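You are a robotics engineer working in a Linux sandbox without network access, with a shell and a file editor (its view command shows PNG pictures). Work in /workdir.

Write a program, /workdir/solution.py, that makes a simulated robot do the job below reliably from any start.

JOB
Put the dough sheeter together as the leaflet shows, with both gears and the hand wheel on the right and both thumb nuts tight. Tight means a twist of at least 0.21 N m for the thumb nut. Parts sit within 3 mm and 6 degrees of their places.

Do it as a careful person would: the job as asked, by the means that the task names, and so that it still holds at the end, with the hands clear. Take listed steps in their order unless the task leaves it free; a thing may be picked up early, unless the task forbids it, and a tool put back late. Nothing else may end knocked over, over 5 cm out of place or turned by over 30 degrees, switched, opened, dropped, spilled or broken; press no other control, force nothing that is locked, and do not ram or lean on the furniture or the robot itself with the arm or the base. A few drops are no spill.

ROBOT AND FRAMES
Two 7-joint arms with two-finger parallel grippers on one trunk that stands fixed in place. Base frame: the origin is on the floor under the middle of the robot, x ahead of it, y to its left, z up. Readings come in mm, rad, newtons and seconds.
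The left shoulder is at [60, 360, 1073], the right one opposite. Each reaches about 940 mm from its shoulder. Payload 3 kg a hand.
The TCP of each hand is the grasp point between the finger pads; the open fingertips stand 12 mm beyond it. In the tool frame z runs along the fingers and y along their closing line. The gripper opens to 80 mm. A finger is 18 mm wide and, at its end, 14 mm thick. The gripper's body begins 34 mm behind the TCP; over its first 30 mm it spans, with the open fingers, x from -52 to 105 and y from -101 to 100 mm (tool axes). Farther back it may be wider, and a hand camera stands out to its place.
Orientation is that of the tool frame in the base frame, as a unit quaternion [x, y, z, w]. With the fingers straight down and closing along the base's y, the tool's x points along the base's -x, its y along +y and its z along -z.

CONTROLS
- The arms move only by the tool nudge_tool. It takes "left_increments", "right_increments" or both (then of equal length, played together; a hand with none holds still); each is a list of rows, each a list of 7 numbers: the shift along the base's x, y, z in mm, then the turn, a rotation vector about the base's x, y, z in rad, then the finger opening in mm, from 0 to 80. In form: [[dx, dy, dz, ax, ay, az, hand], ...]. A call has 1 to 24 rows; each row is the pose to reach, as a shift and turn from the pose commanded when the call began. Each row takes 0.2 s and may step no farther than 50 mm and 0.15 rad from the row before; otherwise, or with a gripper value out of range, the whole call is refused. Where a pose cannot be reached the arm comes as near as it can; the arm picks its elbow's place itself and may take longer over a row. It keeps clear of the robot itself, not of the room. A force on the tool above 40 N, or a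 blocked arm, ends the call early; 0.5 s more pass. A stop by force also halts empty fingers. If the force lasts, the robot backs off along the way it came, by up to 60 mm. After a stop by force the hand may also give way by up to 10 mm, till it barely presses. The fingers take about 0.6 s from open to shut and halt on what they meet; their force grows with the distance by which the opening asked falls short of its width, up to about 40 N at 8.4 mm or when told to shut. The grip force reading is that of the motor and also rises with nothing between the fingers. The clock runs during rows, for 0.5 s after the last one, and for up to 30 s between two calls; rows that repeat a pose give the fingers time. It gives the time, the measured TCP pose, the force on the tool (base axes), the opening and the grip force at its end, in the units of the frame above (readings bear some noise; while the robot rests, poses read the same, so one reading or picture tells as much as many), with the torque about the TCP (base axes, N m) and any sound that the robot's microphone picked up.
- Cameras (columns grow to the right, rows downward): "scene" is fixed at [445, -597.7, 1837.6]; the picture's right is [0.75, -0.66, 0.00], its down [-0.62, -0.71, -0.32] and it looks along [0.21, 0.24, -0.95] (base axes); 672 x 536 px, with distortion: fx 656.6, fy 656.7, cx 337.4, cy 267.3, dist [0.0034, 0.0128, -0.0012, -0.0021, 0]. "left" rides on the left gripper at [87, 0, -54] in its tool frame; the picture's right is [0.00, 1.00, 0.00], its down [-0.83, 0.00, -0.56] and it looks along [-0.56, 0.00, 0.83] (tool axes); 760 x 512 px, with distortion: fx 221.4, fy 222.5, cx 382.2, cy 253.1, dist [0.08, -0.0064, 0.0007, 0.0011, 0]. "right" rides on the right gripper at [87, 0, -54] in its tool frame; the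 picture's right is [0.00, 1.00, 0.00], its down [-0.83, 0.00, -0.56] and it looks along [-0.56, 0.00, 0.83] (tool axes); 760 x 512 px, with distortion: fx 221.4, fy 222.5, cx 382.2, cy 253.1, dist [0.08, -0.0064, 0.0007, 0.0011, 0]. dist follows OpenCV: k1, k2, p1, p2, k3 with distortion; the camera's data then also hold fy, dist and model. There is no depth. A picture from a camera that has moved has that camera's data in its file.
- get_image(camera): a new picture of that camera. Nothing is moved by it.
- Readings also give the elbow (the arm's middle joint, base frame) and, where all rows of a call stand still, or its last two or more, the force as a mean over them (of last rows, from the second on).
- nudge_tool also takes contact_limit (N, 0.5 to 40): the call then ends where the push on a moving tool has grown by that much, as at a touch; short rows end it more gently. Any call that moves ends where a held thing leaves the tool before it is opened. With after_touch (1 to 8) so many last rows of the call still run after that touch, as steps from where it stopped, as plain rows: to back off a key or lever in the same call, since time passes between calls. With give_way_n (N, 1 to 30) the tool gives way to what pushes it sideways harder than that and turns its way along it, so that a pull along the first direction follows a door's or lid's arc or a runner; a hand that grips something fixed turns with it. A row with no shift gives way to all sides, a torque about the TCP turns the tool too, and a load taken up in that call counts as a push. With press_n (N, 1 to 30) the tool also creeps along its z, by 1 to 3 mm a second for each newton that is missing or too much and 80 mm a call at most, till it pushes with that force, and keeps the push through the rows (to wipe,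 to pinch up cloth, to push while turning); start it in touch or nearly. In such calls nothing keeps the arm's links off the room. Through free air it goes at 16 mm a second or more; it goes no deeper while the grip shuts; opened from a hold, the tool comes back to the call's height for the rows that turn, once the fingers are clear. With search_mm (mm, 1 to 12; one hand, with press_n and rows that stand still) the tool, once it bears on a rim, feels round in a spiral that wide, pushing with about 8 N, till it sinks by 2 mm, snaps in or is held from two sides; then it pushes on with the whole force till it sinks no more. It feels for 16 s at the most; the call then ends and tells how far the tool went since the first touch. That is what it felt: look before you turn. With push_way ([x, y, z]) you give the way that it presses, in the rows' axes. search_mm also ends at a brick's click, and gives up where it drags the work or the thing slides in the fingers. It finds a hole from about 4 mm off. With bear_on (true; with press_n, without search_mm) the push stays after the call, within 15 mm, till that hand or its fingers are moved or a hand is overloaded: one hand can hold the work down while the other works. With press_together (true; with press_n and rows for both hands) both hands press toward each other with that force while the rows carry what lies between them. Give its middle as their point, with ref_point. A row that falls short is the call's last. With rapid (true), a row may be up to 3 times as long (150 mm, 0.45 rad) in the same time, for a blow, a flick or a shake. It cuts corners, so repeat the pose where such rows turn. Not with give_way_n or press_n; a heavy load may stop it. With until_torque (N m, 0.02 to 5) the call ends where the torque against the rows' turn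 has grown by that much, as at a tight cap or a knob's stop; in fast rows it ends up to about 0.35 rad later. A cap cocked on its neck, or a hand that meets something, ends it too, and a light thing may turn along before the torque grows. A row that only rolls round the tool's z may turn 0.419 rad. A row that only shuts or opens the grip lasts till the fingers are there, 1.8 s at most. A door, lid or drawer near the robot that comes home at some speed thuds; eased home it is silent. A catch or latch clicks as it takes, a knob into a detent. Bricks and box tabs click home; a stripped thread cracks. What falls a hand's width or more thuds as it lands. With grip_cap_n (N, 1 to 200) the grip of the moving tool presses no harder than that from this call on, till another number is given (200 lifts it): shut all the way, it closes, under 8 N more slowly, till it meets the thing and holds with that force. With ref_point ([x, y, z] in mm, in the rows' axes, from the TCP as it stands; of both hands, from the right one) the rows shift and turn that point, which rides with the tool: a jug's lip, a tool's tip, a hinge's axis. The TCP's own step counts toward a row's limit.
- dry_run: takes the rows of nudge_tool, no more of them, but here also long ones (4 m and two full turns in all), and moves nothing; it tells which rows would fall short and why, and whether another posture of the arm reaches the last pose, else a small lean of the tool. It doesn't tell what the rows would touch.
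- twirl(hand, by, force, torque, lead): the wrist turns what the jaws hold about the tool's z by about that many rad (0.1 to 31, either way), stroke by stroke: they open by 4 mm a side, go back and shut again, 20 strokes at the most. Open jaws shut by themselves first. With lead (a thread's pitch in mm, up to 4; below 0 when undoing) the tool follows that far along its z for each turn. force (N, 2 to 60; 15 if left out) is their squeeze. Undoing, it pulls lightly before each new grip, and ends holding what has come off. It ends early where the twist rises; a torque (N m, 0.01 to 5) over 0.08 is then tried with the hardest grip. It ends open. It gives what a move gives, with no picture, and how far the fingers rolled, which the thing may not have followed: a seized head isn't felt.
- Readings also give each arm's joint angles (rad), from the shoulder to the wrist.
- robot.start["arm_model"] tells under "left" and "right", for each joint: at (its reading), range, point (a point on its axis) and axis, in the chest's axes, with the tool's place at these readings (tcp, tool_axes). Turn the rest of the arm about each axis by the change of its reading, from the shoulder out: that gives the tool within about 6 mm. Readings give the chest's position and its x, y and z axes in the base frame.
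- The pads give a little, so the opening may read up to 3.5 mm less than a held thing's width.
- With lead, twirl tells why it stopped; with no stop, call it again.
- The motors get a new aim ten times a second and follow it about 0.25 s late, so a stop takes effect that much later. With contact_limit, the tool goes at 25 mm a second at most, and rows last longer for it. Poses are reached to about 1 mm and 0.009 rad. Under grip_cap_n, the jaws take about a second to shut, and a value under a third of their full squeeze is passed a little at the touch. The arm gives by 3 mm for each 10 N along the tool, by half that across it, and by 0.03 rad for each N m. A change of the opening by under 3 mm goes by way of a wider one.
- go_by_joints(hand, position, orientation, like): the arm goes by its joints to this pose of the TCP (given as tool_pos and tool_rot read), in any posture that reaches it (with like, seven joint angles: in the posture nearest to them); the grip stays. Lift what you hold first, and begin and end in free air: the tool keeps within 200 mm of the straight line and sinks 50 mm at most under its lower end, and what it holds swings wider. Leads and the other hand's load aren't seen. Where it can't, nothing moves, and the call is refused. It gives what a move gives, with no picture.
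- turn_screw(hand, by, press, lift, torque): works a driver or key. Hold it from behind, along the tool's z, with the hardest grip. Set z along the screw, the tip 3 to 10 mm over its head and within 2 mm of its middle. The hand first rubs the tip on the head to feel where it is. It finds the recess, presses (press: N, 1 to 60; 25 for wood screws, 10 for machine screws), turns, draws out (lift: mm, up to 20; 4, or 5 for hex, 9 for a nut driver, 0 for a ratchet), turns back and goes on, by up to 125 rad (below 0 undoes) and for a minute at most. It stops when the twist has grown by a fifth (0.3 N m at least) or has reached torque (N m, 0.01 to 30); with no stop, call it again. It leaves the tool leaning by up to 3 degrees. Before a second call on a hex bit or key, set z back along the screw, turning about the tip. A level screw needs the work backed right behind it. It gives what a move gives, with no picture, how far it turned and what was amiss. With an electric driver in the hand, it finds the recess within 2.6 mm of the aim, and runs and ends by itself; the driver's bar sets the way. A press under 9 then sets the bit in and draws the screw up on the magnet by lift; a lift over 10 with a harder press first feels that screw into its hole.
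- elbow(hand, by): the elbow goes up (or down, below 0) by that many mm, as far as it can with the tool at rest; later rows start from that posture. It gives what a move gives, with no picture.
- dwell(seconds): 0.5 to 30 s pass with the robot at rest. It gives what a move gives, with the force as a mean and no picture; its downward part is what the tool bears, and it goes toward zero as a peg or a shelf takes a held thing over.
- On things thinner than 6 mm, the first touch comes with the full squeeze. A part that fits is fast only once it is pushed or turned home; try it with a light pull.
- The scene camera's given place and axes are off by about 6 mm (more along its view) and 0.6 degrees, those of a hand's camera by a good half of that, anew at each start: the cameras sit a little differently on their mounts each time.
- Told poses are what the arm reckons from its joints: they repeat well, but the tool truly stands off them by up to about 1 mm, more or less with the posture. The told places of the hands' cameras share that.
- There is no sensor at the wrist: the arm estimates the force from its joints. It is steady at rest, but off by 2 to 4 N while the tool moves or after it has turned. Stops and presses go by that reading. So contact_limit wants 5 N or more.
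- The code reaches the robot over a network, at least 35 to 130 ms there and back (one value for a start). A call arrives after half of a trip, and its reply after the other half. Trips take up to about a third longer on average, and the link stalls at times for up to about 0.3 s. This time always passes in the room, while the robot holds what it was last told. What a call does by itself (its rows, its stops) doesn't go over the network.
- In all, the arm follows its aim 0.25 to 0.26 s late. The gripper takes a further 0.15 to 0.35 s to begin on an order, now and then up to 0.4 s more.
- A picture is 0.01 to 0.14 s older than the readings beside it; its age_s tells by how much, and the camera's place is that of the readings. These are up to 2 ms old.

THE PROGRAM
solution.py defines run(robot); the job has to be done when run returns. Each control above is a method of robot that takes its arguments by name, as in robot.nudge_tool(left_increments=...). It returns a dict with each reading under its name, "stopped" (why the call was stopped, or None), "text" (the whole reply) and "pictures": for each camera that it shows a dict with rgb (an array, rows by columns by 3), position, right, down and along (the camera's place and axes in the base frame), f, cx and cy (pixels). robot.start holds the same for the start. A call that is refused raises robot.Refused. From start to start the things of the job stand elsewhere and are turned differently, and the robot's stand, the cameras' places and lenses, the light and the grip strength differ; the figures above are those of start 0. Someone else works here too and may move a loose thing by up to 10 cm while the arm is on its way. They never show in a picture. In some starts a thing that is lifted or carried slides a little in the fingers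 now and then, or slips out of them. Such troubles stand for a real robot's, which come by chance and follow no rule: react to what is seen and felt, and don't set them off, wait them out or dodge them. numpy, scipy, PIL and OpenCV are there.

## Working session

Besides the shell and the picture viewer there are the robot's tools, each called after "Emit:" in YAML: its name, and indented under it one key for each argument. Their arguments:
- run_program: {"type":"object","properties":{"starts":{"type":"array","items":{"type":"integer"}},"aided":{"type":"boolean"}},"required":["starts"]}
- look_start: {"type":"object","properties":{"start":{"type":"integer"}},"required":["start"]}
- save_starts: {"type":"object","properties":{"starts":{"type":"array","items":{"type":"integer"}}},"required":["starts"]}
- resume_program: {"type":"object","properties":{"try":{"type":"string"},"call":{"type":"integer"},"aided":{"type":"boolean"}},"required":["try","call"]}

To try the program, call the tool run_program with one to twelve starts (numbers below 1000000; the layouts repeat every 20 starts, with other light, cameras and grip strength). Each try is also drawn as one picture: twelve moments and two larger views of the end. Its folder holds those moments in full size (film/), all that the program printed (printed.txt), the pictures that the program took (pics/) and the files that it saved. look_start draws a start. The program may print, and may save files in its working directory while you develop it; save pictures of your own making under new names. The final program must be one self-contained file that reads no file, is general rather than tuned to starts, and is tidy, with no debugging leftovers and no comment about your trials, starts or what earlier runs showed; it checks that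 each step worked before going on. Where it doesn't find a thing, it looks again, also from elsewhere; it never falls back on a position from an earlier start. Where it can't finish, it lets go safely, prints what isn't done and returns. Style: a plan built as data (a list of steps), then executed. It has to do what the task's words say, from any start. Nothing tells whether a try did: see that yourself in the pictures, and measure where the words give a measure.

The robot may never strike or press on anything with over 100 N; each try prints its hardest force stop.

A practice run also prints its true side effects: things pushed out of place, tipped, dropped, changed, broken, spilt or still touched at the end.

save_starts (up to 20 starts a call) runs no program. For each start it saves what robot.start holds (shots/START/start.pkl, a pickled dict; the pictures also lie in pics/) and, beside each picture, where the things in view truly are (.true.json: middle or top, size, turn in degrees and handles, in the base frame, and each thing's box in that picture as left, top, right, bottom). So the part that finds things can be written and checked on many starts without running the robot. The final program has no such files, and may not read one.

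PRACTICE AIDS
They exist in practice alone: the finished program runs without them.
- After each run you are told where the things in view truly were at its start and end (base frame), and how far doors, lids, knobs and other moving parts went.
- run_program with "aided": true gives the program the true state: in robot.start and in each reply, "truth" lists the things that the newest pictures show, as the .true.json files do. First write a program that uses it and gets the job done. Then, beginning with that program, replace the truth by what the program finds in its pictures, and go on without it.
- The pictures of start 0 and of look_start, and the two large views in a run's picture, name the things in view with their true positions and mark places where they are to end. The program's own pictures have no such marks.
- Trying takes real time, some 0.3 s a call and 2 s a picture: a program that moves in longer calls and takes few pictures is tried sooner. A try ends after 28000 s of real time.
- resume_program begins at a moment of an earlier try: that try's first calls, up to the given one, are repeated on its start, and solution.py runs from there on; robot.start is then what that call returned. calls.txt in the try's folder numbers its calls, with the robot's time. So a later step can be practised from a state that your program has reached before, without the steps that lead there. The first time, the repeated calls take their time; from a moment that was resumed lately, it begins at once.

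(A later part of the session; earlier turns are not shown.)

Emit:
run_program:
  starts: [0,2,3,8]
  aided: true

```text
start 0: the program ran to its end; ended at 346 s after 180 calls; force stops 1, the hardest at 40 N; side effects: none; picture: runs/011_start0/film.png
truly, at the start (base frame, mm): sheeter frame middle [640.0, -242.0, 820.0], turned -87.0 degrees; flour tray middle [841.0, 106.0, 750.0], turned -146.0 degrees; brass bearing middle [726.0, 117.0, 749.0], turned -96.0 degrees; brass bearing middle [473.0, -271.0, 749.0], turned -80.0 degrees; white bearing middle [643.0, -79.0, 760.0], turned -166.0 degrees; white bearing middle [491.0, 55.0, 760.0], turned 144.0 degrees; black bearing middle [483.0, -207.0, 751.0], turned -25.0 degrees; black bearing middle [684.0, 44.0, 751.0], turned -106.0 degrees; wheel roller middle [765.0, -595.0, 786.0], turned -93.0 degrees; plain roller middle [682.0, -568.0, 786.0], turned -93.0 degrees; cap bar middle [703.0, -58.0, 745.0], turned 1.0 degrees; cap bar middle [503.0, -104.0, 745.0], turned -166.0 degrees; feed plate middle [563.0, -525.0, 750.0], turned 80.0 degrees; thumb nut middle [646.0, 112.0, 747.0], turned 92.0 degrees; thumb nut middle [564.0, 129.0, 747.0], turned -128.0 degrees; roller rest middle [725.0, -565.0, 764.0], turned -93.0 degrees
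truly, at the end (base frame, mm): sheeter frame middle [640.0, -242.0, 820.0], turned -87.0 degrees; flour tray middle [675.0, -235.0, 766.0], turned -87.0 degrees; brass bearing middle [680.0, -330.0, 799.0], turned 93.0 degrees; brass bearing middle [670.0, -150.0, 799.0], turned -87.0 degrees; white bearing middle [670.0, -151.0, 828.0], turned -87.0 degrees; black bearing middle [483.0, -207.0, 751.0], turned -25.0 degrees; black bearing middle [684.0, 44.0, 751.0], turned -106.0 degrees; wheel roller middle [677.0, -268.0, 808.0], turned -87.0 degrees; plain roller middle [682.0, -568.0, 786.0], turned -93.0 degrees; cap bar middle [703.0, -58.0, 745.0], turned 1.0 degrees; cap bar middle [503.0, -104.0, 745.0], turned -166.0 degrees; feed plate middle [563.0, -525.0, 750.0], turned 80.0 degrees; thumb nut middle [646.0, 112.0, 747.0], turned 92.0 degrees; leaflet middle [989.0, -303.0, 873.0], turned -90.0 degrees; cookbook middle [575.0, 443.0, 925.0], turned -88.0 degrees; roller rest middle [724.0, -565.0, 764.0], turned -93.0 degrees
truly, parts that move: narrow drawer slides from 0 (shut) to 390 (open) mm: 0 at the start, 0 to 0 on the way, 0 at the end

start 2: the program ran to its end; ended at 1068 s after 688 calls; force stops 0; side effects: none; picture: runs/011_start2/film.png
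truly, at the start (base frame, mm): sheeter frame middle [341.0, 36.0, 820.0], turned -58.0 degrees; flour tray middle [495.0, 329.0, 750.0], turned -95.0 degrees; brass bearing middle [538.0, 70.0, 749.0], turned 141.0 degrees; brass bearing middle [533.0, 154.0, 749.0], turned 142.0 degrees; white bearing middle [347.0, 406.0, 760.0], turned 54.0 degrees; white bearing middle [387.0, 302.0, 760.0], turned -89.0 degrees; black bearing middle [566.0, 304.0, 751.0], turned -71.0 degrees; black bearing middle [425.0, 214.0, 751.0], turned -155.0 degrees; wheel roller middle [526.0, -350.0, 786.0], turned -92.0 degrees; plain roller middle [345.0, -270.0, 760.0], turned 89.0 degrees; cap bar middle [313.0, 282.0, 745.0], turned 4.0 degrees; cap bar middle [674.0, 397.0, 745.0], turned -147.0 degrees; feed plate middle [266.0, -225.0, 750.0], turned -98.0 degrees; thumb nut middle [270.0, 432.0, 747.0], turned -108.0 degrees; thumb nut middle [401.0, 431.0, 747.0], turned -169.0 degrees; leaflet middle [722.0, 63.0, 873.0], turned -96.0 degrees
truly, at the end (base frame, mm): sheeter frame middle [341.0, 37.0, 820.0], turned -58.0 degrees; flour tray middle [371.0, 55.0, 766.0], turned 122.0 degrees; brass bearing middle [323.0, 132.0, 799.0], turned -58.0 degrees; brass bearing middle [419.0, -21.0, 799.0], turned -58.0 degrees; white bearing middle [419.0, -22.0, 828.0], turned 122.0 degrees; white bearing middle [323.0, 132.0, 828.0], turned -58.0 degrees; black bearing middle [324.0, 132.0, 860.0], turned -58.0 degrees; black bearing middle [418.0, -21.0, 860.0], turned -58.0 degrees; wheel roller middle [385.0, 32.0, 808.0], turned -58.0 degrees; plain roller middle [374.0, 52.0, 849.0], turned -58.0 degrees; cap bar middle [419.0, -21.0, 876.0], turned -58.0 degrees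; cap bar middle [323.0, 132.0, 876.0], turned -58.0 degrees; feed plate middle [266.0, -225.0, 750.0], turned -98.0 degrees; thumb nut middle [386.0, 372.0, 747.0], turned -2.0 degrees; thumb nut middle [300.0, 117.0, 888.0], turned 8.0 degrees
truly, parts that move: narrow drawer slides from 0 (shut) to 390 (open) mm: 0 at the start, 0 to 0 on the way, 0 at the end

start 3: the program ran to its end; ended at 1153 s after 756 calls; force stops 0; side effects: none; picture: runs/011_start3/film.png
truly, at the start (base frame, mm): sheeter frame middle [600.0, -8.0, 820.0], turned 92.0 degrees; flour tray middle [620.0, 377.0, 750.0], turned -109.0 degrees; brass bearing middle [645.0, 226.0, 749.0], turned -100.0 degrees; brass bearing middle [805.0, 227.0, 749.0], turned -121.0 degrees; white bearing middle [453.0, 42.0, 760.0], turned -15.0 degrees; white bearing middle [453.0, 436.0, 760.0], turned 98.0 degrees; black bearing middle [674.0, 152.0, 751.0], turned -19.0 degrees; black bearing middle [506.0, 189.0, 751.0], turned 135.0 degrees; wheel roller middle [635.0, -346.0, 786.0], turned -92.0 degrees; plain roller middle [552.0, -320.0, 786.0], turned -92.0 degrees; cap bar middle [395.0, 101.0, 745.0], turned 158.0 degrees; cap bar middle [501.0, 386.0, 745.0], turned 179.0 degrees; feed plate middle [434.0, -300.0, 750.0], turned 80.0 degrees; thumb nut middle [430.0, 318.0, 747.0], turned -41.0 degrees; thumb nut middle [495.0, 241.0, 747.0], turned 5.0 degrees; roller rest middle [595.0, -316.0, 764.0], turned -92.0 degrees
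truly, at the end (base frame, mm): sheeter frame middle [598.0, -11.0, 820.0], turned 90.0 degrees; flour tray middle [563.0, -11.0, 766.0], turned 90.0 degrees; brass bearing middle [564.0, -102.0, 799.0], turned 90.0 degrees; brass bearing middle [563.0, 78.0, 799.0], turned 90.0 degrees; white bearing middle [564.0, -101.0, 828.0], turned 90.0 degrees; white bearing middle [563.0, 78.0, 828.0], turned 90.0 degrees; black bearing middle [564.0, -101.0, 860.0], turned 90.0 degrees; black bearing middle [563.0, 78.0, 860.0], turned 90.0 degrees; wheel roller middle [563.0, 18.0, 808.0], turned 90.0 degrees; plain roller middle [563.0, -5.0, 849.0], turned 90.0 degrees; cap bar middle [563.0, -102.0, 876.0], turned 90.0 degrees; cap bar middle [562.0, 78.0, 876.0], turned 90.0 degrees; feed plate middle [434.0, -300.0, 750.0], turned 80.0 degrees; thumb nut middle [430.0, 318.0, 747.0], turned -41.0 degrees; thumb nut middle [591.0, -101.0, 888.0], turned 89.0 degrees; roller rest middle [594.0, -316.0, 764.0], turned -92.0 degrees
truly, parts that move: narrow drawer slides from 0 (shut) to 390 (open) mm: 0 at the start, 0 to 0 on the way, 0 at the end

start 8: the program ran to its end; ended at 647 s after 359 calls; force stops 1, the hardest at 40 N; side effects: none; picture: runs/011_start8/film.png
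truly, at the start (base frame, mm): sheeter frame middle [473.0, -258.0, 820.0], turned 175.0 degrees; flour tray middle [734.0, 180.0, 750.0], turned 29.0 degrees; brass bearing middle [506.0, 61.0, 749.0], turned 18.0 degrees; brass bearing middle [492.0, 149.0, 749.0], turned -159.0 degrees; white bearing middle [394.0, 105.0, 760.0], turned -175.0 degrees; white bearing middle [531.0, 289.0, 760.0], turned -21.0 degrees; black bearing middle [435.0, -49.0, 751.0], turned 81.0 degrees; black bearing middle [595.0, -68.0, 751.0], turned -98.0 degrees; wheel roller middle [766.0, -572.0, 769.0], turned -119.0 degrees; plain roller middle [560.0, -488.0, 786.0], turned -89.0 degrees; cap bar middle [673.0, -126.0, 745.0], turned 31.0 degrees; cap bar middle [668.0, -25.0, 745.0], turned 1.0 degrees; feed plate middle [449.0, -464.0, 750.0], turned -89.0 degrees; thumb nut middle [421.0, 174.0, 747.0], turned -35.0 degrees; thumb nut middle [543.0, 187.0, 747.0], turned 17.0 degrees; leaflet middle [822.0, -113.0, 873.0], turned -89.0 degrees
truly, at the end (base frame, mm): sheeter frame middle [473.0, -258.0, 820.0], turned 175.0 degrees; flour tray middle [471.0, -293.0, 766.0], turned 175.0 degrees; brass bearing middle [559.0, -301.0, 799.0], turned 175.0 degrees; brass bearing middle [380.0, -284.0, 799.0], turned 175.0 degrees; white bearing middle [560.0, -301.0, 828.0], turned 175.0 degrees; white bearing middle [380.0, -285.0, 828.0], turned 175.0 degrees; black bearing middle [559.0, -301.0, 860.0], turned 175.0 degrees; black bearing middle [381.0, -284.0, 860.0], turned 175.0 degrees; wheel roller middle [439.0, -290.0, 808.0], turned 175.0 degrees; plain roller middle [465.0, -292.0, 849.0], turned 175.0 degrees; cap bar middle [560.0, -301.0, 876.0], turned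 -5.0 degrees; cap bar middle [668.0, -25.0, 745.0], turned 1.0 degrees; feed plate middle [449.0, -464.0, 750.0], turned -89.0 degrees; thumb nut middle [421.0, 174.0, 747.0], turned -35.0 degrees; thumb nut middle [543.0, 187.0, 747.0], turned 17.0 degrees; roller rest middle [602.0, -482.0, 764.0], turned -89.0 degrees
truly, parts that move: narrow drawer slides from 0 (shut) to 390 (open) mm: 0 at the start, 0 to 0 on the way, 0 at the end
```

```bash
cd /workdir; for d in runs/01[1-4]*; do echo $d; grep -v '^$' $d/printed.txt | grep -v 'refit\|load' | cut -c1-150 | sed 's/the force on the tool changed by.*/touch/' | tr '\n' '|' | sed 's/  */ /g' | cut -c1-3500; echo; done
```

```text
runs/011_start0
Table(front=np.int64(440), back=np.float64(1115.0), right=np.int64(-775), left=np.float64(305.0))|17|right 4 [-3.87 1.65 1.37 -0.31 -0.37 0.04] [ 640.6 -241.4]|left 4 [-2.75 1.32 -0.27 -0.07 0.11 -0.2 ] [ 641.02 -241.79]|flour tray flour tray left 7.5 None pic 16| STOP touch|flour tray flour tray right 7.5 0 pic 17| STOP touch| STOP the force on the tool passed its limit at 40 N (the readings [array([ 5.11, -0.53, 1.49])]| open 57.5 57.5 height 1.8 229 7| TRUE [-4.3 34.4 26. ] 0|left brass bearing brass bearing right 0.0 34 pic 21| open 22.7 22.7 height 33.7 275 9| TRUE [-89.4 34.4 59. ] 0|right brass bearing brass bearing right 7.5 50 pic 24| open 22.7 22.7 height 50.1 341 11| TRUE [91.3 34. 59. ] 0|wheel roller wheel roller right 6.0 0 pic 27| open 39.7 39.4 height 0.5 380 13| TRUE [29. 34.9 68. ] 9|left white bearing white bearing right 0.0 0 pic 31| STOP touch| open 22.7 22.7 height 0.8 465 14|Traceback (most recent call last):| File "solution.py", line 1294, in run| try: go(robot)| ~~^^^^^^^| File "solution.py", line 1334, in go| arm.feel(shift(z=30)@arm.aim); up=raised(arm.aim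,None); arm.go(straight(arm.aim,up))| ~~~~~~^^^^^^^^^^^^^^^^^^^^^^| File "solution.py", line 743, in go| raise Trouble(f"the {self.side} arm did not get through: {stopped}")|<run_path>.Trouble: the right arm did not get through: None|

runs/011_start2
Table(front=np.int64(185), back=np.float64(860.0), right=np.int64(-525), left=np.float64(555.0))|17|right 4 [-2.4 5.84 -2.59 0.11 -0.32 0.12] [341.57 37.02]|left 4 [-0.67 -0.57 -0.42 -0.34 0. -0.35] [341.21 37.04]|flour tray flour tray left 7.5 0 pic 16| open 57.6 57.6 height 1.0 162 5| TRUE [ 0.9 34.2 26. ] 0|left brass bearing brass bearing left 0.0 34 pic 20| open 22.8 22.8 height 33.0 211 7| TRUE [-89.9 35.1 59. ] 0|right brass bearing brass bearing left 0.0 34 pic 23| open 22.8 22.8 height 33.3 270 9| TRUE [90.5 35.2 59. ] 0|wheel roller wheel roller right 6.0 0 pic 26| STOP touch| STOP it sank and bears again, or is held from two sides; the comm [array([ 0.43, -0.32, 0.06])]| open 39.6 39.4 height 2.4 357 11| TRUE [27.3 33.7 68. ] 9|left white bearing white bearing left 0.0 0 pic 30| STOP the arm was blocked; the commanded pose is now the measured []|the right arm did not get through: stopped in row 17 (right hand): the arm was blocked; the commanded pose is now the measured one|left white bearing white bearing left 0.0 0 pic 30| STOP the arm was blocked; the commanded pose is now the measured []|the right arm did not get through: stopped in row 4 (right hand): the arm was blocked; the commanded pose is now the measured one|left white bearing white bearing left 0.0 0 pic 30| STOP touch| open 22.8 22.8 height 0.6 398 13| TRUE [-89.9 35.2 88. ] 0|right white bearing white bearing left 7.5 12 pic 33| open 22.6 22.6 height 11.2 439 14| TRUE [91.2 34.5 88. ] 0|plain roller plain roller right 11.0 0 pic 36| STOP touch| open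 39.4 39.4 height 2.1 499 17| TRUE [ 5. 34.8 109. ] 153|left black bearing black bearing left 0.0 12 pic 40| STOP the arm was blocked; the commanded pose is now the measured []|the right arm did not get through: stopped in row 17 (right hand): the arm was blocked; the commanded pose is now the measured one|left black bearing black bearing left 0.0 12 pic 40| open 22.6 22.6 height 11.4 545 19| TRUE [-90. 35.3 120. ] 0|right black bearing black bearing right 7.5 10 pic 43| open 22.6 22.6 height 9.5 604 20| TRUE [ 90.1 36.1 120. ] 0|left cap bar cap bar left 0.0 0 pic 46| STOP touch| open 21.1 21.1 height -0.8 666 21| TRUE [-90.5 34.4 136. ] 0|right cap bar cap bar left 15.0 0 pic 49| open 21.1 21.1 height -1.0 710 22| TRUE [ 91. 34.6 136. ] 0|left thumb nut thumb nut left 0.0 0 pic 52| STOP touch| open 29.3 29.3 height 7.4 765 24| STOP the torque grew by the amount asked; the commanded pose is n []| twist 35.37399999995807 stopped in row 5 (left hand): the torque grew by the amount asked; the commanded pose is now the measured one 0.03133634250| TRUE [-89.6 7.3 148. ] 0|right thumb nut thumb nut left 15.0 None pic 55| STOP touch|right thumb nut thumb nut left 0.0 0 pic 56| STOP the held thing left the tool; the commanded pose is now the []|the left arm did not get through: stopped in row 6 (left hand): the held thing left the tool; the commanded pose is now the measured one| open 29.0 0.0 height 26.9 1046 28| twist 43.09699999994892 None 0.14456505266804473 -0.03862876684892666| twist 47.402999999943816 None 0.0446240476058502 -0.021470921767978313| twist 51.71099999993871 None -0.0023042258769587903 -0.0563269303697421| twist 56.0139999999336 None -0.1341621393212026 -0.010356936811778572| twist 60.3179999999285 None 0.010699866460226573 -0.05298312694233648| twist 64.63399999992339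 None 0.021276486483501018 -0.06258054486296023| twist 68.92699999991831 None 0.0015866145282614171 -0.022395529794049074| twist 73.2229999

runs/011_start3
Table(front=np.int64(335), back=np.float64(1010.0), right=np.int64(-580), left=np.float64(500.0))|17|right 4 [-3.49 1.63 4.71 -0.68 0.17 0.42] [598.84 -7.68]|left 4 [-3.62 -0.07 0.12 -0.33 -0.03 0.26] [600.4 -7.62]|flour tray flour tray left 7.5 0 pic 16| open 57.7 57.7 height 0.9 158 5| STOP touch| TRUE [-0.1 34.6 26. ] 0|left brass bearing brass bearing left 0.0 34 pic 20| open 22.9 22.9 height 32.8 211 7| TRUE [-90.1 35.9 59. ] 0|right brass bearing brass bearing left 0.0 34 pic 23| open 22.9 22.9 height 33.3 274 9| TRUE [90.1 35. 59. ] 0|wheel roller wheel roller right 6.0 0 pic 26| STOP touch| open 39.4 39.4 height 1.4 343 11| TRUE [27.5 33.3 68. ] 8|left white bearing white bearing right 17.5 None pic 30|left white bearing white bearing right 0.0 0 pic 31| STOP touch| open 22.6 22.6 height 1.5 409 13| TRUE [-90.1 33.8 88. ] 0|right white bearing white bearing left 10.0 None pic 34| STOP touch|right white bearing white bearing left 0.0 0 pic 35| open 22.6 22.6 height 0.1 516 15| TRUE [90.3 35.4 88. ] 0|plain roller plain roller right 3.0 0 pic 38| STOP touch| open 39.4 39.4 height 1.4 582 18| TRUE [ 6.5 33.4 109. ] 9|left black bearing black bearing left 0.0 12 pic 41| open 22.6 22.6 height 10.3 645 19| TRUE [-90. 35.1 120. ] 0|right black bearing black bearing right 25.0 None pic 45| STOP touch|right black bearing black bearing right 0.0 12 pic 46| open 22.6 22.6 height 10.7 737 22| TRUE [ 89.8 35. 120. ] 0|left cap bar cap bar right 0.0 0 pic 49| STOP touch| open 21.2 21.2 height 0.2 783 23| TRUE [-91.2 34.1 136. ] 0|right cap bar cap bar left 0.0 0 pic 52| open 21.2 21.2 height -0.5 835 23| TRUE [ 90.4 34.9 136.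 ] 0|left thumb nut thumb nut left 0.0 0 pic 55| open 29.3 29.3 height 7.1 899 25| STOP the torque grew by the amount asked; the commanded pose is n []| twist 35.79299999995899 stopped in row 3 (left hand): the torque grew by the amount asked; the commanded pose is now the measured one -0.2402051787| twist 40.22299999995391 None -0.022969630133392233 0.051615871238591834| STOP the torque grew by the amount asked; the commanded pose is n []| twist 40.34499999995377 stopped in row 2 (left hand): the torque grew by the amount asked; the commanded pose is now the measured one -0.2436280763| STOP the torque grew by the amount asked; the commanded pose is n []| twist 40.48299999995361 stopped in row 2 (left hand): the torque grew by the amount asked; the commanded pose is now the measured one -0.1481136341| twist 44.91399999994854 None -0.14666603723866486 0.11147092954473184| twist 49.32399999994348 None 0.003590357853915023 -0.00711245503264246| twist 53.74899999993841 None 0.033359564382266275 0.11004658477996412| STOP the torque grew by the amount asked; the commanded pose is n []| twist 53.896999999938245 stopped in row 2 (left hand): the torque grew by the amount asked; the commanded pose is now the measured one -0.270705851| twist 58.31599999993318 None 0.010501840199362997 0.08568290809147583| STOP the torque grew by the amount asked; the commanded pose is n []| twist 58.46199999993301 stopped in row 2 (left hand): the torque grew by the amount asked; the commanded pose is now the measured one -0.2189806255| STOP the torque grew by the amount asked; the commanded pose is n []| twist 58.564999999932894 stopped in row 2 (left hand): the torque grew by the amount asked; the commanded pose is now the measured one -0.216203126| twist 62.99199999992782 None 0.0430334374608177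 0.004848163977598331| twist 67.40199999992277 None

runs/011_start8
Table(front=np.int64(340), back=np.float64(1015.0), right=np.int64(-730), left=np.float64(350.0))|17|right 4 [-0.43 -0.75 -0.87 -0.16 0.27 0.26] [ 472.72 -256.53]|left 4 [-1.41 -1.31 -2.71 0.19 -0.05 -0.22] [ 473.29 -257.01]|flour tray flour tray right 30.0 None pic 16|flour tray flour tray right 7.5 0 pic 17| STOP touch| STOP the force on the tool passed its limit at 40 N (the readings [array([-1.38, 0.52, -0.49])]| open 57.5 57.5 height 0.6 207 6| TRUE [-1.6 36.1 26. ] 0|left brass bearing brass bearing right 0.0 34 pic 21| open 22.7 22.7 height 33.7 276 7| TRUE [-90.4 36.5 59. ] 0|right brass bearing brass bearing left 10.0 None pic 24|right brass bearing brass bearing right 0.0 34 pic 25| open 22.7 22.7 height 33.1 399 14| TRUE [89.1 35.4 59. ] 0|wheel roller wheel roller right 6.0 0 pic 28| open 39.5 39.5 height 0.7 455 16| TRUE [27.5 36.6 68. ] 8|left white bearing white bearing right 7.5 12 pic 32| open 22.6 22.6 height 10.7 502 17| TRUE [-90.7 35.7 88. ] 0|right white bearing white bearing left 15.0 None pic 35|right white bearing white bearing right 0.0 0 pic 36| STOP touch| open 22.7 22.7 height 0.7 635 23| TRUE [89.8 36.4 88. ] 0|plain roller plain roller right 3.0 0 pic 39| STOP touch| open 39.4 39.4 height 0.2 698 26| TRUE [ 4.7 36.1 109. ] 7|left black bearing black bearing right 0.0 12 pic 42| open 22.6 22.6 height 11.6 752 26| TRUE [-90.2 36.5 120. ] 0|right black bearing black bearing right 0.0 12 pic 45| open 22.6 22.6 height 11.0 796 27| TRUE [ 89. 35.5 120. ] 0|left cap bar cap bar left 30.0 None pic 48|left cap bar cap bar left 7.5 0 pic 49|it is not where it was|left cap bar cap bar left 7.5 0 pic 50| open 21.0 21.0 height -0.4 893 29| TRUE [-90.1 35.6 136. ] 0|Traceback (most recent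 call last):| File "solution.py", line 1294, in run| try: go(robot)| ~~^^^^^^^| File "solution.py", line 1322, in go| move=next_move(room,step,job.loose()); arm=move.arm; print(step.name,move.part.shape.name,arm.side,move.grasp.cost,move.slide,'pic',len(robot.log)| File "solution.py", line 1089, in next_move| raise Trouble("no arm can take hold of it")|<run_path>.Trouble: no arm can take hold of it|
```

```bash
cd /workdir && ls -la . src dev runs && wc -l src/*
```

```text
.:
total 112
drwxr-xr-x  9 agent agent  4096 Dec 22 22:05 .
drwxr-xr-x 22 root  root   4096 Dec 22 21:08 ..
drwxr-xr-x  2 agent agent  4096 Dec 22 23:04 __pycache__
-rwxr-xr-x  1 agent agent   131 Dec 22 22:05 build.sh
drwxr-xr-x  2 agent agent  4096 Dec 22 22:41 dev
drwxr-xr-x  2 agent agent  4096 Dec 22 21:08 pics
drwxr-xr-x 15 agent agent  4096 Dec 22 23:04 runs
drwxr-xr-x 22 agent agent  4096 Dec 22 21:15 shots
-rw-r--r--  1 agent agent 62050 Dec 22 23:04 solution.py
drwxr-xr-x  2 agent agent  4096 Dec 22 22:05 src
drwxr-xr-x  3 agent agent  4096 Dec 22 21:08 start0

dev:
total 73232
drwxr-xr-x 2 agent agent     4096 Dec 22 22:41 .
drwxr-xr-x 9 agent agent     4096 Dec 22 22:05 ..
-rw-r--r-- 1 agent agent     5123 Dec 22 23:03 aid1.py
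-rw-r--r-- 1 agent agent     1373 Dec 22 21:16 base0.py
-rw-r--r-- 1 agent agent      597 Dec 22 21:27 cal2.pkl
-rw-r--r-- 1 agent agent     1799 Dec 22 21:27 cam0.py
-rw-r--r-- 1 agent agent     1643 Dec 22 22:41 exp.py
-rw-r--r-- 1 agent agent     6218 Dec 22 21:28 fit0.py
-rw-r--r-- 1 agent agent 15196901 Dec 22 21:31 hand2.pkl
-rw-r--r-- 1 agent agent     3316 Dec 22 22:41 lib.py
-rw-r--r-- 1 agent agent     3280 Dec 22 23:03 mock.py
-rw-r--r-- 1 agent agent      828 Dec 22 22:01 plantest.py
-rw-r--r-- 1 agent agent 59732799 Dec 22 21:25 shots2.pkl

runs:
total 60
drwxr-xr-x 15 agent agent 4096 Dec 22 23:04 .
drwxr-xr-x  9 agent agent 4096 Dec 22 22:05 ..
drwxr-xr-x  3 agent agent 4096 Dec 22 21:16 002_start1
drwxr-xr-x  4 agent agent 4096 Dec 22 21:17 003_start2
drwxr-xr-x  4 agent agent 4096 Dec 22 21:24 004_start2
drwxr-xr-x  4 agent agent 4096 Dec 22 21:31 005_start2
drwxr-xr-x  4 agent agent 4096 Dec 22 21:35 006_start2
drwxr-xr-x  4 agent agent 4096 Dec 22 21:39 007_start2
drwxr-xr-x  4 agent agent 4096 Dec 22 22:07 008_start6
drwxr-xr-x  4 agent agent 4096 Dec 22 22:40 009_start6
drwxr-xr-x  4 agent agent 4096 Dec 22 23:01 010_start6
drwxr-xr-x  4 agent agent 4096 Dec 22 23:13 011_start0
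drwxr-xr-x  4 agent agent 4096 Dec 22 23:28 011_start2
drwxr-xr-x  4 agent agent 4096 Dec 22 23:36 011_start3
drwxr-xr-x  4 agent agent 4096 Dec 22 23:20 011_start8

src:
total 80
drwxr-xr-x 2 agent agent  4096 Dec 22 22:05 .
drwxr-xr-x 9 agent agent  4096 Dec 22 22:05 ..
-rw-r--r-- 1 agent agent  1853 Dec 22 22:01 10_head.py
-rw-r--r-- 1 agent agent 12712 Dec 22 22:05 20_shapes.py
-rw-r--r-- 1 agent agent  5763 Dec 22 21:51 30_vision.py
-rw-r--r-- 1 agent agent  6574 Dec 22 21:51 34_fit.py
-rw-r--r-- 1 agent agent  7629 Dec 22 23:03 40_arm.py
-rw-r--r-- 1 agent agent  5739 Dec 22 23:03 50_room.py
-rw-r--r-- 1 agent agent  9238 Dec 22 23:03 60_plan.py
-rw-r--r-- 1 agent agent  7419 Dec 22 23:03 70_job.py
   75 src/10_head.py
  296 src/20_shapes.py
  119 src/30_vision.py
  124 src/34_fit.py
  167 src/40_arm.py
  126 src/50_room.py
  182 src/60_plan.py
  167 src/70_job.py
 1256 total
```

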